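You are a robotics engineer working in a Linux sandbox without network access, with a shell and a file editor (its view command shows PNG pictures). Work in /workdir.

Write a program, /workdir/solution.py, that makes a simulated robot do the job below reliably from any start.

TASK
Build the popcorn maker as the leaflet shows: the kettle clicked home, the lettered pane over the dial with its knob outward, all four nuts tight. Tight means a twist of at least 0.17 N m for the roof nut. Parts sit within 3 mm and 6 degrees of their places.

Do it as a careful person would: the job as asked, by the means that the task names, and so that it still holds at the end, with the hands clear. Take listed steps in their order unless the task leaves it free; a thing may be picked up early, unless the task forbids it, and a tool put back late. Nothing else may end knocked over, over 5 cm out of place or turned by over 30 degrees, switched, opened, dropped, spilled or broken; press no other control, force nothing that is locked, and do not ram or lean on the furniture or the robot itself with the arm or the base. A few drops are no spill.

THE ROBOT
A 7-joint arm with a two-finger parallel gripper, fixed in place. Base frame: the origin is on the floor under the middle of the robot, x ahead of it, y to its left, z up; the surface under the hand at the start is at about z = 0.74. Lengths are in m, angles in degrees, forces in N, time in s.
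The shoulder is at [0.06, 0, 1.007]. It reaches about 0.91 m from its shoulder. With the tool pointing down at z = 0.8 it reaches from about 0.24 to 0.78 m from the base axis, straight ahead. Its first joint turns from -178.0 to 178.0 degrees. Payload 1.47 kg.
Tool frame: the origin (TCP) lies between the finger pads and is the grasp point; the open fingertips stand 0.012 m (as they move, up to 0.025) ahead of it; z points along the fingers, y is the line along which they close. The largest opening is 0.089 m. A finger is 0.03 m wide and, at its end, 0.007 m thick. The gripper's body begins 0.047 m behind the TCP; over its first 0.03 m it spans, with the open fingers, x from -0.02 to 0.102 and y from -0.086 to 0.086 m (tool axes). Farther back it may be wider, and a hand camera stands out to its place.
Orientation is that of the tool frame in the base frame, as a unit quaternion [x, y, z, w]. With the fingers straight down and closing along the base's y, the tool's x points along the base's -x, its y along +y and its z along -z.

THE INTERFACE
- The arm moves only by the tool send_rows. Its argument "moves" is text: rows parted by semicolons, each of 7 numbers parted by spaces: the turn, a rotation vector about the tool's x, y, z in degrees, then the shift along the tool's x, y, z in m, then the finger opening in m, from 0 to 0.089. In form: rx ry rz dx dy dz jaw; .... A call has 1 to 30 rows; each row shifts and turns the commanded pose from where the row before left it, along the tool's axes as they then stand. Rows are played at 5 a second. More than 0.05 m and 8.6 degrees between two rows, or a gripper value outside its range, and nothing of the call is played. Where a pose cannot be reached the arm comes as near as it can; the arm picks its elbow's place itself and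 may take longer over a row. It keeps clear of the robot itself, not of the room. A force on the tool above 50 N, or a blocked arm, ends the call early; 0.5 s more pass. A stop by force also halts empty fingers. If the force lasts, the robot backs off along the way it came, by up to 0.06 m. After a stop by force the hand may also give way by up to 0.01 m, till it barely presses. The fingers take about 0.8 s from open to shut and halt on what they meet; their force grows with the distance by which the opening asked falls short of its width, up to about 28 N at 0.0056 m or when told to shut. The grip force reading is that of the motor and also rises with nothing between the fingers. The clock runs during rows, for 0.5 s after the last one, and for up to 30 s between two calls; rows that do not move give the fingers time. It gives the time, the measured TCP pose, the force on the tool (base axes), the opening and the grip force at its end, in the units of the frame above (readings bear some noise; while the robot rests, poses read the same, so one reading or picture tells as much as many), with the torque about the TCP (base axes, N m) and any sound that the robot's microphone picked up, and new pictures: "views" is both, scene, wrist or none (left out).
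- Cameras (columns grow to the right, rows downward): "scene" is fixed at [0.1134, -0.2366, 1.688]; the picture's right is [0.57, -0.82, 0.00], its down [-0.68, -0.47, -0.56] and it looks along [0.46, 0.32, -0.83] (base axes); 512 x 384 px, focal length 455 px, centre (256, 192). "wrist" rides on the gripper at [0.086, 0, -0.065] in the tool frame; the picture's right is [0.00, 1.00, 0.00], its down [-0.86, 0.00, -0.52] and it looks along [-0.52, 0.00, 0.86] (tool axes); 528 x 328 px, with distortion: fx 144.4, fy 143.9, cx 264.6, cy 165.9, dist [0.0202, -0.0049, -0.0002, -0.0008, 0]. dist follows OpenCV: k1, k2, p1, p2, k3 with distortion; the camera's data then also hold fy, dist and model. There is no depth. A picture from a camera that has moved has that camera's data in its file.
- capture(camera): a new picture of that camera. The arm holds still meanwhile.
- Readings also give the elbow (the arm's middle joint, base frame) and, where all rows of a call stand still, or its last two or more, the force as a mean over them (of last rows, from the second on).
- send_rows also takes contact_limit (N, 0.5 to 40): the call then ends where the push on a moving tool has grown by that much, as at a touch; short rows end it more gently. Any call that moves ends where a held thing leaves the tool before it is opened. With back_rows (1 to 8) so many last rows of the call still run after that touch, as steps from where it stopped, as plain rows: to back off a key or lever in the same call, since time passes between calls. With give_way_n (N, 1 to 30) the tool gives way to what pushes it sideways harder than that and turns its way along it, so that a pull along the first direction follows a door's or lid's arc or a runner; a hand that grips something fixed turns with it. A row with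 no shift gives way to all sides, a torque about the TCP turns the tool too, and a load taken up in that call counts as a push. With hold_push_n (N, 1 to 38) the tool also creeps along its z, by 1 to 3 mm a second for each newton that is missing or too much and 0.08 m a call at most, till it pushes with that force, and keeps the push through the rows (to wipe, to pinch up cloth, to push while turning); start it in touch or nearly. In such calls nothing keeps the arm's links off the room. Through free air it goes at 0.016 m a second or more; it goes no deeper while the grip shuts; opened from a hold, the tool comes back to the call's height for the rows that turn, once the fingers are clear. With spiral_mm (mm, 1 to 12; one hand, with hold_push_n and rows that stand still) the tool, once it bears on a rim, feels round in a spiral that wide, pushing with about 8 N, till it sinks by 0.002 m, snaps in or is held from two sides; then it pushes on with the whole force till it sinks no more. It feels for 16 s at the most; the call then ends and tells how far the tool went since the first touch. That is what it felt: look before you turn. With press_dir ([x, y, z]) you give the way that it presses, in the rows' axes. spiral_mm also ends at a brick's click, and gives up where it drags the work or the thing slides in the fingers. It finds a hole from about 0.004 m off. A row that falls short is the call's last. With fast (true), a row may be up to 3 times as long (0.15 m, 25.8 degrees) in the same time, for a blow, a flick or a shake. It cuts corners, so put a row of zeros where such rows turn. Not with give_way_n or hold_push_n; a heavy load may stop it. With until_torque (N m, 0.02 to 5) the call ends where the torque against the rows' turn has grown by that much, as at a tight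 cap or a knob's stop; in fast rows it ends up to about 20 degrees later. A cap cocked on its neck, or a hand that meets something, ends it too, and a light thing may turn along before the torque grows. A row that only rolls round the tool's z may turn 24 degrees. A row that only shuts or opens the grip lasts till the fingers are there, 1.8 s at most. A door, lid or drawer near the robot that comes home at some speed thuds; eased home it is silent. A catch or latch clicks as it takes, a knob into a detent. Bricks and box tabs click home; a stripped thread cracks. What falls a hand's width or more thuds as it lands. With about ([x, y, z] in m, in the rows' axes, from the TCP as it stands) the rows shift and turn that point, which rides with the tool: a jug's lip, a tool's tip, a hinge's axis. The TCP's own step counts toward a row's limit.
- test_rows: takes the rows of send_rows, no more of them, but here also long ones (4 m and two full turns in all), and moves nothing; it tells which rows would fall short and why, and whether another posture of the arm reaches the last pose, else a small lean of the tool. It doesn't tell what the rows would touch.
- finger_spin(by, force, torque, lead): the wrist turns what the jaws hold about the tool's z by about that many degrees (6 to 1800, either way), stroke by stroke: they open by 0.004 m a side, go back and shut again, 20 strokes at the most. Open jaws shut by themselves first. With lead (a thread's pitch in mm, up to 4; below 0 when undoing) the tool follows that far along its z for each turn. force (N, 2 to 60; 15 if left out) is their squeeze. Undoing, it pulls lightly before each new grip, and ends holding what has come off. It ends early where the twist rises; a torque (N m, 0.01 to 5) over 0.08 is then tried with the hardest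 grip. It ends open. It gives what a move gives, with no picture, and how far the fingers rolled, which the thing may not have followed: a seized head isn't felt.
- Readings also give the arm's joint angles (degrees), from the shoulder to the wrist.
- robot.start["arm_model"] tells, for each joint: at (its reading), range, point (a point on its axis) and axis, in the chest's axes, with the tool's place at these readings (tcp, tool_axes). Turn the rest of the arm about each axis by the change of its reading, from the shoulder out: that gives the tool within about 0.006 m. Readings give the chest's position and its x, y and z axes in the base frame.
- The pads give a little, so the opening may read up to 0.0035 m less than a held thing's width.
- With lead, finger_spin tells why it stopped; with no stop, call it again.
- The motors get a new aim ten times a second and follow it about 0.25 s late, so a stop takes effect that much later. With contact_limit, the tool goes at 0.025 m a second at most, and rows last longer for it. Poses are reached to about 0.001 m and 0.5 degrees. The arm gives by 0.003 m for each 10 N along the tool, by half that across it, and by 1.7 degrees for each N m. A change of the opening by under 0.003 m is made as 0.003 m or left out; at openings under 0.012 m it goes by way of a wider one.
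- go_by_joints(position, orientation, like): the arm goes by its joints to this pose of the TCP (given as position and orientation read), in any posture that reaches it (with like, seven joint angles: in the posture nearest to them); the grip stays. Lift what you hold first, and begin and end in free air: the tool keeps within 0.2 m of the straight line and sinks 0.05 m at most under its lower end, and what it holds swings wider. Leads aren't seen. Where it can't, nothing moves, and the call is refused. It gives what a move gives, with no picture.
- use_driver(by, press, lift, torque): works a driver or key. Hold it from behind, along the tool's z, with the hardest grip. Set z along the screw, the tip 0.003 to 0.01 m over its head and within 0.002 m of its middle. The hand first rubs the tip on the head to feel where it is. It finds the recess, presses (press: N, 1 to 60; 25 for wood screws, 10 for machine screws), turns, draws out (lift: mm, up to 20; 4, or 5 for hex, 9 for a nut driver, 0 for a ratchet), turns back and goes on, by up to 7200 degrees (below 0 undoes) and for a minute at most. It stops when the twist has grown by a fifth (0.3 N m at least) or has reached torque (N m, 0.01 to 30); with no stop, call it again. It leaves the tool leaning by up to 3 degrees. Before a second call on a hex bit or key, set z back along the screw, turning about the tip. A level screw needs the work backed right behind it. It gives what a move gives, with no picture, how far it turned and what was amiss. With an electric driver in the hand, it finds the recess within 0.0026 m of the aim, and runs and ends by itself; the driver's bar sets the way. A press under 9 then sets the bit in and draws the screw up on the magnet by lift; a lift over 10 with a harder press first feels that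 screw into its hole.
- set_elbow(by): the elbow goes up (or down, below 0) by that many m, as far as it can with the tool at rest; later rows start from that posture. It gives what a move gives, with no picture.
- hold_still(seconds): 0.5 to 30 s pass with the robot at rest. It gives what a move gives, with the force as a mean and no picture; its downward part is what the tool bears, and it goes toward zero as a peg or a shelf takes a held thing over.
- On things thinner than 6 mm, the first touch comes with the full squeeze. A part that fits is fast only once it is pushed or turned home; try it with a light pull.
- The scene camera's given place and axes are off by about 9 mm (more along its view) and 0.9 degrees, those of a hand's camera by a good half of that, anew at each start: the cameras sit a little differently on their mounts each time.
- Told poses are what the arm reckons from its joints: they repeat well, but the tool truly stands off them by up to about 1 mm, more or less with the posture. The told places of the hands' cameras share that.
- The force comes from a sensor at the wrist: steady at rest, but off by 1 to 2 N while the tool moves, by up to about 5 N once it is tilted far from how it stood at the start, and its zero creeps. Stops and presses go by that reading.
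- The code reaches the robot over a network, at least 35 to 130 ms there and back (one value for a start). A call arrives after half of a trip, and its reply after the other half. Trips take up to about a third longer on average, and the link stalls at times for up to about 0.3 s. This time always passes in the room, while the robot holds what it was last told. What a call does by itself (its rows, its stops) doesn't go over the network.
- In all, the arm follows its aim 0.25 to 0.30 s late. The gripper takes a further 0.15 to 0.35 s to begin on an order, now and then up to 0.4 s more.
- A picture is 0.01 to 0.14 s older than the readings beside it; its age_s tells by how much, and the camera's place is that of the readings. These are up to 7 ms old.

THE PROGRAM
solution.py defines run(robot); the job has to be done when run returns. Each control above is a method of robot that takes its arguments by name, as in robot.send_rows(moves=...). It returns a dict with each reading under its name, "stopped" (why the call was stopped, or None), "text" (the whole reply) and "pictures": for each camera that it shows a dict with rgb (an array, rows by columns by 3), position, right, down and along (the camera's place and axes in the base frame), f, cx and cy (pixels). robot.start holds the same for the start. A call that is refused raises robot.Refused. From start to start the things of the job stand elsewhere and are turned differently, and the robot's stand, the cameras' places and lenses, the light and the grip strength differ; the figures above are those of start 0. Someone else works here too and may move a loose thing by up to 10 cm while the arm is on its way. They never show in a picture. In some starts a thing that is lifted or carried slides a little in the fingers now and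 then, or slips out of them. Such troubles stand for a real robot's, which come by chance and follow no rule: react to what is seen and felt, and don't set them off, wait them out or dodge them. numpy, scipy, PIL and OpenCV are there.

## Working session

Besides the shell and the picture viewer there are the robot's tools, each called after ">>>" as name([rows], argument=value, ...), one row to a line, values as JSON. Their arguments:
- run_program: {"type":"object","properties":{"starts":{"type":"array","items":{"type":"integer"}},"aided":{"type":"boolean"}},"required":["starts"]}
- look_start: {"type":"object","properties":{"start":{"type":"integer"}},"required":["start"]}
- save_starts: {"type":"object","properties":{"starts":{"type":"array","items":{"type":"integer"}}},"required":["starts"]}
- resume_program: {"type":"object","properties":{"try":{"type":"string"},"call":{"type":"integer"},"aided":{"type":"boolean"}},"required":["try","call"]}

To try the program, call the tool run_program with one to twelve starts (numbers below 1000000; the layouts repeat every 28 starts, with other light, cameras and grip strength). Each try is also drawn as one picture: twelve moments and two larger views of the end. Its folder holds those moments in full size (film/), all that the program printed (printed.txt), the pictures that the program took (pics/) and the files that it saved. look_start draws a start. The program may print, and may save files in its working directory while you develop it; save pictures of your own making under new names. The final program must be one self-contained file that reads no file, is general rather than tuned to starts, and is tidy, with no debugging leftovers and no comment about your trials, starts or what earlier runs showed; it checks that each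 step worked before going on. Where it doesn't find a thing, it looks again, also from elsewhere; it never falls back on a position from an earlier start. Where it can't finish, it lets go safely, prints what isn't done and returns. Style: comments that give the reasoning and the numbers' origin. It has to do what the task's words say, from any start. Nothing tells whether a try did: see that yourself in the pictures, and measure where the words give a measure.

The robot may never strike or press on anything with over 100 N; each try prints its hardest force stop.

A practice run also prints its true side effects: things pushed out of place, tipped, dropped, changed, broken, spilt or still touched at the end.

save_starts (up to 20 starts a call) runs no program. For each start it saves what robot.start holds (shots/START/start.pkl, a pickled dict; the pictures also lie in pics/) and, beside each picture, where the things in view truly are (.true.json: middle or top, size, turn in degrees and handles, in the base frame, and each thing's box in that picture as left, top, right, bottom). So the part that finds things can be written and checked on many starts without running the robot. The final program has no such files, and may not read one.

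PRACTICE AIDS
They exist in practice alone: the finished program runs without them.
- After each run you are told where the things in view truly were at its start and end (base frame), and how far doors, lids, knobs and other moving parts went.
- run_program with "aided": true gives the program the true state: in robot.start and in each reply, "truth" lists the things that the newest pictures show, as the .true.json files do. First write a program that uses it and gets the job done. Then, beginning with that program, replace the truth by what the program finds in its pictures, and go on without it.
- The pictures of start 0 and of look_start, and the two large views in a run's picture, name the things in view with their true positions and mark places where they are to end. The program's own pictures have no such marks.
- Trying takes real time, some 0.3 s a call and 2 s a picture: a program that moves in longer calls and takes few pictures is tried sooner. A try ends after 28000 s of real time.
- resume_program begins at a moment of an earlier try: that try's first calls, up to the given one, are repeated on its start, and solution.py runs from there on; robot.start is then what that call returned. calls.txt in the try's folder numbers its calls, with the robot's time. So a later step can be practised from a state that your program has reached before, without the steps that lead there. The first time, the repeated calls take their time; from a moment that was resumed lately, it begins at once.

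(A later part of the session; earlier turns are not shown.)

```bash
cd /workdir && cat dev/p1_head.py dev/p2_arm.py
```

```text
"""Builds the popcorn maker in the order of its leaflet.

The hand camera is calibrated on the maker's base. Every part is then found, measured by
fitting its known edges to close pictures, gripped, measured again in the fingers, felt into
its place, and checked there.

Lengths are in m, angles in degrees, forces in N. The sizes of the parts and of the hand were
measured in calibrated pictures; the other figures of the robot come from its description.
"""
import contextlib
import functools
import itertools

import cv2
import numpy as np
from scipy import ndimage
from scipy.spatial.transform import Rotation

#<dev
import json as _json, os as _os, time as _time
cv2.setNumThreads(1)
np.set_printoptions(precision=4, suppress=True, linewidth=200)
_DEV = {'t': 0.0, 'n': 0, 'pic': 0, 'call': 0, 'on': True}
_KEYS = {'time','position','orientation','ft_force','ft_torque','finger_gap','gripper_force','joint angles','elbow','chest position','chest axes','stopped','text','pictures','truth','taken','mean force',"joints allow a turn about the tool's z of"}
def log(*a):
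    line = ' '.join(f'{x:.4f}' if isinstance(x, float) else str(x) for x in a)
    if not _DEV['on']:
        print(line); return
    with open('log.txt', 'a') as f:
        f.write(f"[{_DEV['t']:.0f}s c{_DEV['call']} p{_DEV['pic']}] {line}\n")
def dbg(name, view, E, size=300, pad=14):
    if len(E) == 0 or _DEV.get('nodbg'): return
    uv = view.project(E[:, :3]); lo, hi = uv.min(0) - pad, uv.max(0) + pad
    c = (lo + hi) / 2; s = size / min(500, (hi - lo).max())
    M = np.array([[s, 0, size / 2 - s * c[0]], [0, s, size / 2 - s * c[1]]])
    im = cv2.warpAffine(np.ascontiguousarray(view.rgb[..., ::-1]).astype(np.uint8), M, (size, size), flags=cv2.INTER_CUBIC)
    for p in uv @ M[:, :2].T + M[:, 2]:
        if abs(p).max() < 2000: cv2.circle(im, (int(p[0] * 8), int(p[1] * 8)), 6, (0, 255, 0), -1, cv2.LINE_AA, 3)
    _DEV['n'] += 1
    cv2.putText(im, f"{_DEV['n']} p{getattr(view,'number',0)} {name}", (2, 12), 0, 0.42, (255, 0, 255), 1, cv2.LINE_AA)
    if _DEV['on']: cv2.imwrite(f"dbg_{_DEV['n']:03d}.jpg", im)
    else: _DEV.setdefault('ims', []).append(im)
#>dev

# ---------------------------------------------------------------------------- geometry

X, Y, Z = np.eye(3)
DOWN = np.diag([1.0, -1.0, -1.0])  # fingers down, the camera on the side away from the robot


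class Failed(Exception):
    """A step did not work."""


def turn(vector):
    """The rotation matrix of a rotation vector in degrees."""
    return cv2.Rodrigues(np.radians(np.asarray(vector, float)))[0]


def rotvec(matrix):
    return Rotation.from_matrix(matrix).as_rotvec(degrees=True)


def unit(vector):
    return vector / max(np.linalg.norm(vector), 1e-12)


def level(heading):
    """The level unit vector that points along a heading."""
    return np.array([np.cos(np.radians(heading)), np.sin(np.radians(heading)), 0.0])


def heading_of(vector):
    return np.degrees(np.arctan2(vector[1], vector[0]))


def wrap(angle, period=360.0):
    return (angle + period / 2) % period - period / 2


def tipping(axis):
    """The shortest rotation, as a vector, that takes the vertical to this axis."""
    return unit(np.cross(Z, axis)) * np.degrees(np.arccos(np.clip(axis[2], -1, 1)))


def flat_distance(a, b):
    return np.linalg.norm((np.asarray(a) - b)[..., :2], axis=-1)


class Pose:
    """A position p and a rotation matrix R; a @ b chains two poses."""

    def __init__(self, p=(0, 0, 0), R=None):
        self.p = np.array(p, float)
        self.R = np.eye(3) if R is None else R

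    def __matmul__(self, other):
        return Pose(self(other.p), self.R @ other.R)

    def __call__(self, points):
        return np.asarray(points, float) @ self.R.T + self.p

    def __add__(self, shift):
        return Pose(self.p + shift, self.R)

    def inverse(self):
        return Pose(-self.p @ self.R, self.R.T)

    def at_height(self, z):
        return self + (z - self.p[2]) * Z

    @property
    def yaw(self):
        return heading_of(self.R[:, 0])

    @property
    def tilt(self):
        return np.degrees(np.arccos(np.clip(self.R[2, 2], -1, 1)))
    #<dev
    def __repr__(self):
        return f'<{self.p[0]:.4f} {self.p[1]:.4f} {self.p[2]:.4f} yaw {self.yaw:.1f} tilt {self.tilt:.1f}>'
    #>dev


def upright(p, yaw=0.0):
    return Pose(p, turn(yaw * Z))


def hand_axes(heading, lean=0.0):
    """Tool axes with the camera toward `heading`; a lean above 0 swings the fingers that way."""
    return turn(heading * Z) @ turn(-lean * Y) @ DOWN


# ---------------------------------------------------------------------------- the arm

SHOULDER = np.array([0.06, 0.0, 1.007])
CAMERA = Pose((0.086, 0.0, -0.065), turn(-31.15 * Y) @ turn(90 * Z))  # in the tool frame
OPEN = 0.089


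def tip_length(gap):
    """How far the fingertips stand ahead of the TCP: they swing on links 0.055 m long."""
    return np.sqrt(0.055 ** 2 - (gap / 2 - 0.009) ** 2) - 0.030


def hand_boxes(gap):
    """Boxes round the hand and wrist in the tool frame, as [box, low or high corner, axis]."""
    tip, half = tip_length(gap), gap / 2
    boxes = [((-0.021, -0.048, -0.077), (0.021, 0.048, -0.047)),  # front of the body
             ((-0.037, -0.050, -0.150), (0.037, 0.050, -0.077)),  # body
             ((-0.048, -0.048, -0.270), (0.048, 0.048, -0.150)),  # wrist
             ((0.069, -0.015, -0.095), (0.103, 0.015, -0.049)),   # camera
             ((0.030, -0.005, -0.125), (0.075, 0.005, -0.075)),   # its stalk
             ((-0.062, -0.018, -0.125), (-0.025, 0.018, -0.081))]  # housing opposite it
    finger = [((-0.015, half, tip - 0.026), (0.015, half + 0.007, tip)),
              ((-0.005, half, tip - 0.026), (0.005, half + 0.014, tip - 0.007)),  # rib on its back
              ((-0.016, half, tip - 0.060), (0.016, half + 0.016, tip - 0.026)),
              ((-0.016, half / 2, -0.060), (0.016, half + 0.032, tip - 0.046)),
              ((-0.012, 0.030, -0.095), (0.012, 0.058 + 0.32 * gap, -0.045))]
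    boxes += finger + [((a[0], -b[1], a[2]), (b[0], -a[1], b[2])) for a, b in finger]
    return np.array(boxes)


def corners(box):
    return np.array(list(itertools.product(*np.transpose(box))))


def wrist_state(tool):
    """With the elbow on top: the spare reach at a tool pose, and the last two joints' angles.

    From the arm's model: upper arm 0.298 m, forearm 0.351 m with its axis 12.75 degrees below
    that line, and the wrist's centre 0.247 m behind the TCP and 0.076 m aside.
    """
    along = tool.R[:, 2]
    flange = tool.p - SHOULDER - 0.247 * along
    forearm = unit(flange)
    for _ in range(3):
        aside = unit(forearm - (forearm @ along) * along)
        wrist = flange - 0.076 * aside
        length = np.linalg.norm(wrist)
        bend = np.arccos(min(1, (length ** 2 + 0.351 ** 2 - 0.298 ** 2) / (2 * length * 0.351)))
        pitch = np.arcsin(wrist[2] / length) - bend - np.radians(12.75)
        forearm = np.cos(pitch) * unit(wrist * (1, 1, 0)) + np.sin(pitch) * Z
    return (0.649 - length, np.degrees(np.arccos(np.clip(forearm @ along, -1, 1))),
            np.degrees(np.arctan2(-aside @ tool.R[:, 1], aside @ tool.R[:, 0])))


def reachable(tool):
    """Neither stretched nor folded flat, the wrist bent, and clear of its stops at 175."""
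    spare, bend, roll = wrist_state(tool)
    folded = bend < 15 or tool.R[:, 2] @ level(heading_of(tool.p)) > 0.3 and spare > 0.36
    return 0.008 < spare < 0.48 and abs(roll) < 150 and not folded


def between(a, b, step, turn_step=8.0):
    """Poses on a straight line from a to b; the hand never rolls through its joint's stop."""
    def split(tool):
        tip = tipping(-tool.R[:, 2])
        roll = heading_of((turn(-tip) @ tool.R)[:, 0])
        azimuth = heading_of(tool.p)
        return tip, azimuth + wrap(roll - azimuth)

    (tip_a, roll_a), (tip_b, roll_b) = split(a), split(b)
    angle = np.hypot(np.linalg.norm(tip_b - tip_a), roll_b - roll_a) * 1.05
    count = max(1, int(np.ceil(max(np.linalg.norm(b.p - a.p) / step, angle / turn_step))))
    return [Pose(a.p + s * (b.p - a.p),
                 turn(tip_a + s * (tip_b - tip_a)) @ hand_axes(roll_a + s * (roll_b - roll_a)))
            for s in np.arange(1, count + 1) / count]


class Arm:
    """Moves the tool by poses in the base frame.

    Rows add to the robot's own aim, which it does not report. `aim` is our reckoning of it.
    """

    def __init__(self, robot):
        self.robot = robot
        self.jaw = min(OPEN, robot.start["finger_gap"])
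        self.loaded = False  # whether the fingers are meant to be holding something
        self.sounds = []
        self.sag = 0.0       # what the heights that the robot tells are found to lack
        self._read(robot.start)
        self._resync()

    def _read(self, reply):
        self.reply = reply
        self.tool = Pose(reply["position"] + self.sag * Z,
                         Rotation.from_quat(reply["orientation"]).as_matrix())
        self.gap = reply["finger_gap"]
        self.force = np.array(reply["ft_force"])
        self.stopped = reply["stopped"]
        self.sounds.append(str(reply.get("heard")))
        _DEV['t'] = reply['time']  #dev

    def _resync(self):
        self.aim, self.arrivals = self.tool, 1

    def correct_heights(self, by):
        """Adds to all heights of the tool: the robot's stand leaves them off by up to 2 mm."""
        self.sag += by
        self.tool, self.aim = self.tool + by * Z, self.aim + by * Z
        log('  sag', round(self.sag * 1e3, 2))  #dev

    def call(self, name, **arguments):
        """Calls a control that leaves the robot's aim where the tool ends."""
        _DEV['call'] += 1  #dev
        self._read(getattr(self.robot, name)(**arguments))
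        log(name, {k: v for k, v in arguments.items() if k != 'moves'}, self.tool, 'gap', self.gap, 'F', self.force, '|', self.stopped and self.stopped[:90], '|', ' / '.join(l for l in self.reply['text'].split('\n') if l.split(':')[0] not in ('time', 'position', 'orientation', 'ft_force', 'finger_gap', 'gripper_force', 'joint angles', 'elbow', 'chest position', 'chest axes', 'stopped') and not l.startswith(('joints allow','stopped in'))))  #dev
        self._resync()
        return self.reply

    def play(self, poses, **options):
        """Sends one row for each pose. True if all of them were played."""
        for first in range(0, len(poses), 30):
            rows = []
            for pose in poses[first:first + 30]:
                move = self.aim.inverse() @ pose
                rows.append(" ".join(f"{v:.5f}" for v in (*rotvec(move.R), *move.p, self.jaw)))
                self.aim = pose
            _DEV['call'] += 1  #dev
            self._read(self.robot.send_rows(moves="; ".join(rows), **options))
            if 'hold_push_n' in options or 'give_way_n' in options or self.stopped or set(self.reply) - _KEYS: log('  rows', len(rows), options, 'off', np.round((self.tool.p - self.aim.p) * 1e3, 1), self.tool, 'gap', self.gap, 'F', self.force, '|', self.stopped and self.stopped[:90], '|', ' / '.join(l for l in self.reply['text'].split('\n') if l.split(':')[0] not in ('time', 'position', 'orientation', 'ft_force', 'finger_gap', 'gripper_force', 'joint angles', 'elbow', 'chest position', 'chest axes', 'stopped') and not l.startswith(('joints allow','stopped in'))))  #dev
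            if self.stopped or "hold_push_n" in options or "give_way_n" in options:
                self._resync()
            if self.stopped:
                if self.loaded and "left the tool" in self.stopped:
                    raise Failed("a part slipped out of the fingers")
                return False
        return True

    def push(self, target, step=0.002, **options):
        """A straight move that may meet something. True if it was not stopped."""
        return self.play(between(self.aim, target, step), **options)

    def go(self, *targets, step=0.045, rest=0):
        """Straight moves through free air, checked at the end."""
        for _ in range(3):
            poses = []
            for target in targets:
                poses += between(poses[-1] if poses else self.aim, target, step)
            if not self.play(poses + poses[-1:] * rest):
                if "left the tool" in self.stopped:
                    continue  # empty fingers have only come off something that they touched
                raise Failed(f"a move was stopped: {self.stopped}")
            miss = self.tool.p - self.aim.p
            twist = rotvec(self.tool.R @ self.aim.R.T)
            if np.linalg.norm(miss) < 0.004 and np.linalg.norm(twist) < 1.5:
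                # The joints move in steps of about 1.5 mm at the tool, so each arrival is a
                # noisy reading of the robot's aim: average them.
                self.arrivals = min(self.arrivals + 1, 8)
                self.aim = Pose(self.aim.p + miss / self.arrivals,
                                turn(twist / self.arrivals) @ self.aim.R)
                return
            log('  missed', targets[-1], miss, twist, self.reply['joint angles'])  #dev
            self._resync()
            targets = targets[-1:]
        raise Failed("the arm does not reach a pose")

    def settle(self, target, tolerance=0.0003, point=(0, 0, 0), tries=6):
        """Goes to a pose until a point that rides with the tool is sideways within tolerance.

        A slightly different height puts the joints on other steps, and so gives a new chance.
        """
        nudge = np.zeros(3)
        for attempt in range(tries):
            self.go(target + nudge, step=0.015)
            miss = (self.tool(point) - target(point)) * (1, 1, 0)
            if np.linalg.norm(miss) < tolerance * (1 + attempt / 6):
                break
            nudge = 0.5 * nudge * (1, 1, 0) - 0.6 * miss + 0.0007 * ((attempt + 1) % 3) * Z
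        log('  settle', attempt, np.round(miss * 1e3, 2))  #dev

    def grip(self, opening):
        self.jaw = opening
        self.play([self.aim] * 3)
        log('  grip', opening, '->', self.gap, self.reply['gripper_force'], self.force)  #dev

    def untwist(self, tool):
        """Goes to a pose high in free air, in the plain posture with the elbow on top."""
        _, bend, roll = wrist_state(tool)
        like = [heading_of(tool.p - SHOULDER), -10, 0, 120, 0, bend, roll]
        self.call("go_by_joints", position=tool.p.tolist(),
                  orientation=Rotation.from_matrix(tool.R).as_quat().tolist(),
                  like=[float(angle) for angle in like])
```

```bash
cd /workdir && cat dev/p3_vision.py dev/p4_parts.py
```

```text
# ---------------------------------------------------------------------------- pictures

def colour(rgb, name):
    """How surely pixels have a colour, by the logs of red over green and blue over green.

    These measure about 0.3 and -1.2 on brass, 1.3 and -0.4 on red paint, -0.05 and 0 on the
    mat, 0.3 and -0.5 on wood, and 0.1 and -0.25 on the pale deck and on paper. Light and
    camera shift them by up to 0.07; shade hardly does.
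    """
    logs = np.log(rgb.clip(0) + 4)
    red, blue = logs[..., 0] - logs[..., 1], logs[..., 2] - logs[..., 1]

    def over(value, limit, blur=0.1):
        return np.clip(0.5 + (value - limit) / blur, 0, 1)

    if name == "brass":
        # Wood in deep shade is as yellow as bright brass, but dark brass is yellower still.
        return over(-blue, np.interp(rgb[..., 1], (50, 150), (1.2, 0.72)), 0.2) * over(-red, -0.9)
    if name == "red":
        return over(red, 0.75, 0.3)
    if name == "mat":
        return over(blue - red, -0.15)
    warm, bright = (0.22, 4.6) if name == "cream" else (0.1, 4.4)
    return over(red - blue, warm) * over(blue - red, -0.58) * over(logs[..., 1], bright, 0.3)


def grain(rgb):
    """Edges as complex numbers: twice the angle across the edge, and a strength up to 1."""
    logs = np.log(rgb.clip(0) + 16)
    slope = cv2.Sobel(logs, -1, 0, 1, scale=1 / 8) + 1j * cv2.Sobel(logs, -1, 1, 0, scale=1 / 8)
    # The wood's own grain changes the logs by up to 0.04 a pixel.
    return (slope ** 2).mean(2) / ((np.abs(slope) ** 2).mean(2) + 0.06 ** 2)


class View:
    """One picture of the hand camera, with its place corrected by the mount's error."""

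    def __init__(self, picture, tcp, gap, mount):
        self.rgb = picture["rgb"].astype(np.float32)
        self.focal = np.array([picture["f"], picture["fy"]])
        self.centre = np.array([picture["cx"], picture["cy"]])
        self.distortion = np.array(picture["dist"], float)
        u, _, vt = np.linalg.svd(np.transpose([picture[k] for k in ("right", "down", "along")]))
        # The camera's axes are told more finely than the tool's, so take those from the
        # picture; the place comes from the arm, so that eye and hand share one frame.
        self.tool = Pose(tcp, u @ vt @ CAMERA.R.T)
        self.told = self.tool @ CAMERA
        self.gap = gap
        self.mount_at(mount)
        self.mask_hand()
        slopes = grain(self.rgb)
        self.grain = np.stack([slopes.real, slopes.imag], -1).astype(np.float32)

    def mount_at(self, mount):
        self.camera = self.told @ Pose(mount[:3], turn(mount[3:]))
        return self

    def mask_hand(self):
        """Marks in `free` the pixels that the hand itself does not cover."""
        self.free = np.zeros(self.rgb.shape[:2], np.uint8)
        self.free[3:-3, 3:-3] = 1
        boxes = hand_boxes(self.gap)
        for box in (boxes[0], *boxes[6:]):
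            self.hide(self.tool(corners(box + [[-0.0015], [0.0015]])))
        self.free[285:] = 0  # from this row on there is only the gripper's body

    def hide(self, points, mask=None):
        hull = cv2.convexHull(np.round(self.project(points)).astype(np.int32))
        cv2.fillConvexPoly(self.free if mask is None else mask, hull, 0)

    def project(self, points):
        seen = (np.asarray(points, float) - self.camera.p) @ self.camera.R
        depth = np.maximum(seen[..., 2], 1e-3)
        x, y = seen[..., 0] / depth, seen[..., 1] / depth
        k1, k2, p1, p2, _ = self.distortion
        r = np.minimum(x * x + y * y, 5.0)  # the lens model holds only within the picture
        k = 1 + k1 * r + k2 * r * r
        x, y = np.clip(x, -9, 9), np.clip(y, -9, 9)
        bent = [x * k + 2 * p1 * x * y + p2 * (r + 2 * x * x),
                y * k + 2 * p2 * x * y + p1 * (r + 2 * y * y)]
        return self.centre + self.focal * np.stack(bent, -1)

    def sample(self, pixels, image=None, how=cv2.INTER_CUBIC):
        pixels = np.atleast_2d(pixels).astype(np.float32)
        grid = pixels if pixels.ndim == 3 else pixels[None]
        values = cv2.remap(self.rgb if image is None else image, grid, None, how)
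        return values if pixels.ndim == 3 else values[0]

    def shows(self, pixels):
        return self.sample(pixels, self.free, cv2.INTER_NEAREST) > 0


# An edge is an array of samples: place (3), direction (3), and a sign. Seen with the edge
# running ahead, the sign is 1 if its left is the brighter side, -1 if its right is, else 0.

def line(a, b, count, sign=0):
    a, b = np.array(a, float), np.array(b, float)
    along = (np.arange(count)[:, None] + 0.5) / count
    return np.hstack([a + along * (b - a), np.tile([*unit(b - a), sign], (count, 1))])


def ring(radius, z, count, sign=0, span=(0.0, 360.0)):
    t = np.radians(span[0] + (np.arange(count) + 0.5) / count * (span[1] - span[0]))
    c, s, one = np.cos(t), np.sin(t), np.ones(count)
    return np.stack([radius * c, radius * s, z * one, -s, c, 0 * one, sign * one], 1)


def placed(edges, pose):
    return np.hstack([pose(edges[:, :3]), edges[:, 3:6] @ pose.R.T, edges[:, 6:]])


QUARTERS = [upright((0, 0, 0), yaw) for yaw in (0, 90, 180, 270)]


def fourfold(*edges):
    return np.vstack([placed(np.vstack(edges), quarter) for quarter in QUARTERS])


def square(half, z, count, sign=0, corner=0.0):
    return fourfold(line((half, corner - half, z), (half, half - corner, z), count, sign))


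def rectangle(a, b, z, count_a, count_b):
    return np.vstack([line((-a, y, z), (a, y, z), count_a) for y in (-b, b)]
                     + [line((x, -b, z), (x, b, z), count_b) for x in (-a, a)])


def shifted(edges, x, y):
    return edges + (x, y, 0, 0, 0, 0, 0)


def cylinder(radius, low, high, eye, count, sign=0, flank=3):
    """The outline of an upright cylinder as seen from `eye`."""
    toward, away = heading_of(eye), np.hypot(*eye[:2])
    if away < 1.3 * radius:
        return ring(radius, high if eye[2] > low else low, count, sign)
    half = np.degrees(np.arccos(radius / away))
    near, far = (low, high) if eye[2] > low else (high, low)
    left, right = radius * level(toward + half), radius * level(toward - half)
    if eye[2] <= low:
        sign = -sign
    return np.vstack([ring(radius, near, count // 2, sign, (toward - half, toward + half)),
                      line(left + near * Z, left + far * Z, flank, sign),
                      ring(radius, far, count // 2, sign, (toward + half, toward + 360 - half)),
                      line(right + far * Z, right + near * Z, flank, sign)])


def in_picture(view, edges):
    """The samples' pixels, and the unit normals there that point to the edge's left."""
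    pixels = view.project(edges[:, :3])
    ahead = view.project(edges[:, :3] + 1e-4 * edges[:, 3:6]) - pixels
    ahead /= np.linalg.norm(ahead, axis=1, keepdims=True) + 1e-12
    return pixels, np.stack([ahead[:, 1], -ahead[:, 0]], 1)


def find_edges(view, edges, reach):
    """For each sample, the best colour step within `reach` pixels across it, and its weight."""
    pixels, normals = in_picture(view, edges)
    offsets = np.arange(-reach - 1, reach + 1.01, 0.25)
    profile = view.sample(pixels[:, None] + offsets[None, :, None] * normals[:, None])
    change, offsets = profile[:, 4:] - profile[:, :-4], offsets[2:-2]
    slope = np.linalg.norm(change, axis=2)
    peaks = np.zeros(slope.shape, bool)
    peaks[:, 2:-2] = (slope[:, 2:-2] >= slope[:, 1:-3]) & (slope[:, 2:-2] > slope[:, 3:-1])
    peaks &= change.sum(2) * edges[:, 6:] >= 0
    best = np.argmax(peaks * np.sqrt(slope) * np.exp(-0.5 * (offsets / reach) ** 2), 1)
    best, each = np.clip(best, 2, len(offsets) - 3), np.arange(len(edges))
    before, top, after = (slope[each, best + k] for k in (-2, 0, 2))
    vertex = 0.25 * np.clip((before - after) / np.minimum(before - 2 * top + after, -1e-6), -2, 2)
    found = pixels + (offsets[best] + vertex)[:, None] * normals
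    # Grain alone gives steps of about 3 grey levels a pixel; 15 is a clear edge.
    weight = np.clip((top - 3) / 12, 0, 1) * peaks.any(1)
    shown = view.shows(pixels)
    return found, normals, weight * shown, shown


def fit_edges(model, sigma, reaches):
    """Fits parameters, 0 at first and likely within `sigma`, so that edges match pictures.

    model(x, fresh) gives [(view, edges)]; it may pick other samples only when `fresh`.
    Returns x and the share of the visible samples that lie on an edge.
    """
    sigma = np.asarray(sigma, float)
    free = np.flatnonzero(sigma)
    x = np.zeros(len(sigma))
    for reach in reaches:
        matches = [find_edges(view, edges, reach) for view, edges in model(x, True)]
        weight, shown = (np.concatenate([match[k] for match in matches]) for k in (2, 3))

        def misses(x):
            return np.concatenate([((view.project(edges[:, :3]) - match[0]) * match[1]).sum(1)
                                   for (view, edges), match in zip(model(x, False), matches)])

        miss = misses(x)
        slopes = np.stack([(misses(x + 1e-3 * sigma * np.eye(len(x))[k]) - miss) * 1e3
                           for k in free], 1)
        step = np.zeros(len(free))
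        for _ in range(6):
            # Samples far off count for little; the others are good to about 0.4 pixels.
            w = weight / (1 + ((miss + slopes @ step) / (0.3 * reach)) ** 2) ** 2 / 0.4 ** 2
            step = -np.linalg.solve(slopes.T @ (slopes * w[:, None]) + np.eye(len(free)),
                                    slopes.T @ (w * miss) + x[free] / sigma[free])
        x[free] += step * sigma[free]
    agree = (np.abs(misses(x)) < 0.7) & (weight > 0.2)
    return x, agree.sum() / max(shown.sum(), 0.3 * len(shown))


def likeness(views, outline, pose, shifts=((0, 0, 0),)):
    """The mean strength of the pictures' edges along an outline, for each shift of its pose."""
    total = count = 0
    for view in views:
        edges = placed(outline(pose.inverse()(view.camera.p)), pose)
        across = (in_picture(view, edges)[1] @ (1j, 1)) ** 2
        pixels = view.project(edges[:, :3] + np.array(shifts)[:, None])
        seen, shown = view.sample(pixels, view.grain, cv2.INTER_LINEAR), view.shows(pixels)
        total += ((seen[..., 0] * across.real + seen[..., 1] * across.imag) * shown).mean(1)
        count += shown.mean(1)
    return total / np.maximum(count, 0.4 * len(views))


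def overlap(views, pieces, pose, name):
    """How well the shadow of some convex pieces covers a patch of one colour, from 0 to 1."""
    both = either = 1e-6
    for view in views:
        hulls = [view.project(pose(piece)) for piece in pieces]
        low, high = np.vstack(hulls).min(0), np.vstack(hulls).max(0)
        cell = (high - low).max() / 32
        corner = (low + high) / 2 - 24 * cell
        shadow = np.zeros((48, 48), np.uint8)
        for hull in hulls:
            points = np.round((hull - corner) / cell * 16).astype(np.int32)
            cv2.fillConvexPoly(shadow, cv2.convexHull(points), 1, shift=4)
        pixels = corner + cell * np.dstack(np.meshgrid(np.arange(48), np.arange(48)))
        patch, shown = colour(view.sample(pixels), name), view.shows(pixels)
        both += (patch * shadow)[shown].sum()
        either += np.maximum(patch, shadow)[shown].sum()
    return both / either


def moved(pose, x, about):
    """The pose shifted by x[:3] and turned by x[3:6] in the frame `about`."""
    return about @ Pose(x[:3], turn(x[3:6])) @ about.inverse() @ pose


def fit_pose(views, outline, pose, sigma, reaches=(3, 2, 1.5, 1.2), about=None):
    """Refines a thing's pose. outline(eye) gives its edges as seen from there, in its frame."""
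    about = about or Pose(pose.p)
    samples = []

    def model(x, fresh):
        now = moved(pose, x, about)
        if fresh:
            samples[:] = [outline(now.inverse()(view.camera.p)) for view in views]
        return [(view, placed(edges, now)) for view, edges in zip(views, samples)]

    x, quality = fit_edges(model, sigma, reaches)
    return moved(pose, x, about), quality


# ---------------------------------------------------------------------------- the parts
# Each part's frame has its origin under its middle, and z up; the base's is on its deck.

TABLE, MAT = 0.740, 0.748
DECK = 0.050        # the deck's height over the mat
ROD = 0.065         # the rods stand this far from the base's middle along both of its axes
ROD_TOP = 0.133     # over the deck
POST_TOP = 0.120


def base_outline(eye):
    return np.vstack([square(0.0823, 0, 16, 1, 0.008),
                      fourfold(shifted(square(0.0102, 0, 3, -1, 0.002), ROD, ROD))])


def catcher_outline(eye):
    return np.vstack([square(0.0502, 0.024, 10, 1, 0.008), ring(0.0201, 0.003, 24)])


def kettle_outline(eye):
    return np.vstack([ring(0.0279, 0.048, 32), ring(0.0248, 0.048, 24),
                      cylinder(0.028, 0, 0.048, eye, 16)])


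def lid_outline(eye):
    return np.vstack([ring(0.029, 0.010, 32), cylinder(0.0078, 0.012, 0.023, eye, 16, 0, 2)])


def stirrer_outline(eye):
    edges = [cylinder(0.007, 0.006, 0.032, eye, 12, 0, 5)]
    if eye[2] > 0.040:
        edges += [ring(0.0068, 0.032, 12), ring(0.003, 0.032, 10, -1)]
    side = 0.001 * np.sign(eye[1])
    for end in (-1, 1):
        edges += [line((0.009 * end, y, z), (0.022 * end, y, z), 4)
                  for y, z in ((-side, 0.008), (side, 0.001))]
    return np.vstack(edges)


def nut_outline(eye):
    """A knurled head on a narrower collar."""
    edges = [cylinder(0.0124, 0.0035, 0.018, eye, 24, 0, 5)]
    if eye[2] > 0.030:
        edges += [ring(0.0124, 0.018, 16), ring(0.003, 0.018, 12, -1)]
    elif eye[2] < -0.010:
        edges += [ring(0.0124, 0.0035, 12), ring(0.003, 0, 8, -1),
                  cylinder(0.009, 0, 0.0035, eye, 16, 0, 1)]
    else:
        edges.append(cylinder(0.009, 0, 0.003, eye, 12, 0, 2))
    return np.vstack(edges)


def post_end(z):
    half, slot, floor = 0.010, 0.0019, 0.0061
    return np.vstack([ring(0.0032, z, 12, -1),
                      fourfold(line((half, -half + 0.001, z), (half, -slot - 0.001, z), 3),
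                               line((half, slot + 0.001, z), (half, half - 0.001, z), 3),
                               line((half, -slot, z), (floor, -slot, z), 1),
                               line((floor, -slot, z), (floor, slot, z), 1),
                               line((floor, slot, z), (half, slot, z), 1))])


def post_outline(eye):
    edges = [post_end(0.124)] if eye[2] > 0.124 else []
    if eye[2] < 0 or np.abs(eye[:2]).max() <= 0.010 and not edges:
        edges.append(post_end(0) * (1, 1, 1, 1, 1, 1, -1))
    for quarter in QUARTERS:
        x, y, _ = quarter.inverse()(eye)
        if x > 0.010:
            edges.append(placed(line((0.01, -0.009, 0), (0.01, 0.009, 0), 6), quarter))
        if (x > 0.010) != (y > 0.010):
            edges.append(placed(line((0.01, 0.01, 0), (0.01, 0.01, 0.124), 14), quarter))
    return np.vstack(edges)


def roof_outline(eye):
    return np.vstack([square(0.0818, 0.0055, 12, 0, 0.008), square(0.0421, 0.0055, 10, 1, 0.003),
                      fourfold(shifted(ring(0.0034, 0.0055, 8), ROD, ROD))])


def band(low, high, eye):
    """The outline of a pane's coloured band; the pane lies in its frame's x-z plane."""
    side = 1.0 if eye[1] > 0 else -1.0
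    near, far, end = 0.0019 * side, -0.0019 * side, 0.0516
    edges = [line((-end, far, high), (end, far, high), 16),
             line((-end, near, low if abs(eye[1]) > 0.008 else high),
                  (end, near, low if abs(eye[1]) > 0.008 else high), 16)]
    for x in (-end, end):
        edges.append(line((x, far, high), (x, near, high), 2))
        if abs(eye[1]) > 0.008:
            edges.append(line((x, near, low), (x, near, high), 4))
    return np.vstack(edges)


RED_BANDS = [(0.1025, 0.1157), (0.0033, 0.0165)]  # from and to what height, on a side pane
LETTERED_BAND = [(0.0853, 0.1163)]
KNOB = np.array([0, 0.010, 0.055])  # the lettered pane's


def pane_outline(eye):
    return band(*RED_BANDS[0], eye)


def hatch_outline(eye):
    return band(*LETTERED_BAND[0], eye)


def sheet_outline(bands, eye):
    """All edges of a pane, however it lies: its own, and those of its bands."""
    face = Pose(R=turn(90 * X)) + 0.0015 * np.sign(eye[1]) * Y
    edges = [shifted(rectangle(0.0585, 0.0595, 0, 8, 8), 0, 0.0595)]
    edges += [shifted(rectangle(0.0516, (high - low) / 2, 0, 12, 3), 0, (low + high) / 2)
              for low, high in bands]
    return placed(np.vstack(edges), face)


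def rack_outline(eye):
    return rectangle(0.065, 0.0072, 0.016, 20, 6)


def spread(low, high, step=0.005):
    return np.linspace(low, high, int(np.ceil((high - low) / step)) + 1)


def tube(radius, low, high):
    count = max(1, int(radius / 0.0008))
    return np.vstack([ring(radius, z, count)[:, :3] for z in spread(low, high)])


def block(half_x, half_y, low, high, step=0.005):
    axes = spread(-half_x, half_x, step), spread(-half_y, half_y, step), spread(low, high, step)
    return np.stack(np.meshgrid(*axes), -1).reshape(-1, 3)


def around(points):
    return np.vstack([quarter(points) for quarter in QUARTERS])


class Grip:
    """A way to hold a part: the tool's pose in the part's frame, and the width it grips."""

    def __init__(self, spot, width, depth, yaw, lean):
        """The pads close on `spot`, with the fingertips `depth` beyond it."""
        axes = hand_axes(yaw, lean)
        self.pads = (tip_length(width) - depth) * Z  # that spot in the tool frame
        self.tool = Pose(spot - axes @ self.pads, axes)
        self.spot, self.width = np.array(spot), width
        self.exact = True  # whether the part stays as it is when the fingers shut


ROUND, SQUARE, FLAT = range(0, 360, 15), range(0, 360, 90), (0, 180)
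LEANS = (0, 12, 24, 36)


def grips_on(height, width, depth, yaws, leans=LEANS):
    return [Grip(height * Z, width, depth, yaw, lean) for yaw in yaws for lean in leans]


def grips_across(height, width, depth):
    """Grips for turning round a part that lies with its x axis level."""
    return (grips_on(height, width, depth, (90, 270), (-90, 90))
            + grips_on(height, width, depth - 0.004, (90, 270), (-115, -65, 65, 115)))


def snatching_grips(nut, ahead):
    """Grips from all sides on a nut however it lies, with the fingertips so far past its middle.

    At most it is 0.03 m across. The fingertips' lower corners stay just off the floor.
    """
    grips, foot = [], Pose(nut.middle()).at_height(nut.points()[:, 2].min())
    for yaw, lean in itertools.product(ROUND, (0, -20, 20, -35, 35, -50, 50)):
        height = max(0.006, 0.002 + 0.015 * np.sin(np.radians(abs(lean))))
        grip = Grip(height * Z + np.sign(lean) * ahead * level(yaw), 0.030, 0, yaw, lean)
        grip.tool = nut.pose.inverse() @ foot @ grip.tool
        grip.spot, grip.exact = nut.sort.middle, False
        grips.append(grip)
    return grips


def righting_grip(y, z, width):
    """Fingers that lean 39 degrees to take a lying part, and 51 the other way to set it down.

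    At more than 39 degrees the camera would touch the table.
    """
    return [Grip((0, y, z), width, 0, 270, 51)]


class Sort:
    """What like parts share.

    outline(eye): their edges. body: points that fill them. grips: for fitting them;
    rough_grips: only for moving them about; righting: for standing up one that lies. yaws: turns that leave them the same in their
    place. symmetry: the period and step in which yaws are tried in pictures. tumbles: the
    tilts at which they also come to rest. stroke: how far they go down into their place.
    slide: the most that they can slide in the fingers and still be held. fringe: further
    points that the hand keeps clear of once they are built in.
    """

    def __init__(self, name, outline, body, grips=(), rough_grips=(), righting=(), yaws=ROUND,
                 symmetry=(1, 1), tumbles=(), stroke=0.0, slide=0.02, fringe=np.zeros((0, 3))):
        self.name, self.outline, self.pieces, self.body = name, outline, body, np.vstack(body)
        self.grips, self.righting = grips, righting
        self.all_grips = [*grips, *rough_grips, *righting]
        self.yaws, self.symmetry, self.tumbles, self.stroke = yaws, symmetry, tumbles, stroke
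        self.slide, self.fringe = slide, fringe
        low, high = self.body.min(0), self.body.max(0)
        self.middle, self.radius, self.height = (low + high) / 2, high[0], high[2]


BASE = Sort("base", base_outline,
            [block(0.082, 0.082, -DECK, 0, 0.012), tube(0.020, 0, 0.028),
             around(tube(0.002, 0, ROD_TOP) + (ROD, ROD, 0))],
            grips_on(0.016, 0.040, 0.008, SQUARE, (0, 12)), symmetry=(90, 3),
            fringe=block(0.005, 0.010, -0.036, -0.016) + (0.087, 0.046, 0))  # the dial
CATCHER = Sort("catcher", catcher_outline,
               [block(0.05, 0.05, 0, 0.003, 0.01), around(block(0.05, 0, 0, 0.024) + 0.0485 * Y)],
               [Grip(quarter((along, 0.0485, 0.016)), 0.003, 0.008, quarter.yaw + yaw, lean)
                for quarter in QUARTERS for along in (-0.015, 0.015)
                for yaw in FLAT for lean in (0, 12)],
               yaws=SQUARE, symmetry=(90, 5), stroke=0.028)
KETTLE = Sort("kettle", kettle_outline, [tube(0.028, 0, 0.048), tube(0.025, 0.02, 0.048)],
              grips_on(0.036, 0.056, 0.008, ROUND, (0, 12)),
              grips_on(0.034, 0.056, 0.006, ROUND, (24, 36, 48)), stroke=0.010)
# Only upright fingers fit into the kettle with the stirrer.
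STIRRER = Sort("stirrer", stirrer_outline, [tube(0.007, 0, 0.032), block(0.0225, 0.001, 0, 0.008)],
               grips_on(0.027, 0.014, 0.006, ROUND, [0]),
               grips_on(0.025, 0.014, 0.004, ROUND, (-12, 12, 24))
               + grips_across(0.027, 0.014, 0.005), righting_grip(0.0042, 0.017, 0.014),
               symmetry=(180, 15), tumbles=[90], stroke=0.026)
LID = Sort("lid", lid_outline,
           [tube(radius, 0.010, 0.010) for radius in (0.013, 0.018, 0.023, 0.029)]
           + [tube(0.024, 0, 0.005), tube(0.008, 0.010, 0.023)],
           grips_on(0.018, 0.016, 0.0055, ROUND, [0]),
           grips_on(0.018, 0.016, 0.003, ROUND, [12]) + grips_on(0.018, 0.016, 0.0005, ROUND, [24]),
           stroke=0.008)
POST = Sort("post", post_outline, [block(0.01, 0.01, 0, 0.124, 0.007)],
            grips_on(0.112, 0.020, 0.010, SQUARE), grips_across(0.062, 0.020, 0.007),
            righting_grip(0.002, 0.098, 0.020),
            yaws=SQUARE, symmetry=(90, 10), tumbles=[90], stroke=ROD_TOP + 0.004)
RACK = Sort("rack", rack_outline, [block(0.065, 0.007, 0, 0.016, 0.007)], symmetry=(180, 4))
PANE_BODY = block(0.0585, 0, 0, 0.119, 0.007)
# Quarter turns of a pane in its own plane, each of which brings another edge to the top.
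SPINS = [Pose(0.0595 * Z, turn(angle * Y)) @ Pose(-0.0595 * Z) for angle in SQUARE]
# A deep grip keeps a pane from turning; a hand that leans far has no room for it.
PANE_GRIPS = (grips_on(0.100, 0.003, 0.014, FLAT, (0, 12, 24))
              + grips_on(0.109, 0.003, 0.010, FLAT, (36, 48)))
# For a pane that has fallen: on an edge, or on a corner, by which it can be turned.
EDGE_GRIPS = [Grip((along, 0, 0.119), 0.003, 0.020, yaw, lean)
              for along in (0, -0.03, 0.03) for lean in (0, -25, 25) for yaw in FLAT]
CORNER_GRIPS = [Grip((0.0585 * end, 0, 0.119), 0.003, 0.034, 90 + 90 * end * way, 45 * way)
                for end in (-1, 1) for way in (-1, 1)]
PANE = Sort("side pane", pane_outline, [PANE_BODY], PANE_GRIPS, yaws=FLAT, stroke=ROD_TOP,
            slide=0.034)
HATCH = Sort("lettered pane", hatch_outline, [PANE_BODY], PANE_GRIPS, yaws=[0], stroke=ROD_TOP,
             slide=0.034)
ROOF = Sort("roof", roof_outline,
            [block(0.082, 0.082, 0, 0.0055, 0.01), tube(0.016, 0.017, 0.017),
             tube(0.010, 0.02, 0.038)],
            grips_on(0.031, 0.020, 0.007, ROUND, [0])
            + grips_on(0.031, 0.020, 0.005, ROUND, (12, 24)),
            yaws=SQUARE, symmetry=(90, 3), stroke=0.013,
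            # A hand that comes from above cannot get under the eaves.
            fringe=around(block(0.082, 0, -POST_TOP, 0, 0.01) + 0.082 * Y))
# A nut on its head is first tipped by 75 degrees; from there it falls onto its side.
TIPPING_GRIP = Grip(0.0102 * Z, 0.025, 0, 270, 155)
NUT = Sort("nut", nut_outline, [tube(0.0125, 0.0035, 0.018), tube(0.009, 0, 0.0035)],
           grips_on(0.012, 0.025, 0.006, ROUND, [0]) + grips_on(0.012, 0.025, 0.003, ROUND, [0]),
           grips_on(0.012, 0.025, 0.003, ROUND, (-20, 20))
           + grips_on(0.014, 0.025, 0.004, ROUND, (-35, 35))
           + grips_across(0.011, 0.025, 0.008) + [TIPPING_GRIP],
           righting_grip(-0.0013, 0.0133, 0.025), tumbles=(44, 90, 180), stroke=0.008)

# The pegs that hold the posts and the stirrer ready, from the middle of the mat.
PEGS = np.vstack([tube(0.0025, 0, 0.020) + (-0.0995, 0.175 + 0.070 * k, 0) for k in range(4)]
                 + [tube(0.0025, 0, 0.009) + (-0.095, -0.165, 0)])

SMALL = (NUT, STIRRER)  # both of brass, and alike from afar
PANES = (PANE, HATCH)
BANDS = {PANE: ("red", RED_BANDS), HATCH: ("cream", LETTERED_BAND)}


class Part:
    def __init__(self, sort, pose):
        self.sort, self.pose, self.built = sort, pose, False
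        self.certainty = 0.0  # that it is of this sort
        self.rack = None      # the rack in which it stands, if it is a pane and upright

    def points(self):
        return self.pose(self.sort.body)

    def middle(self):
        return self.pose(self.sort.middle)

    def astray(self):
        return self.sort in PANES and not (self.built or self.rack)
```

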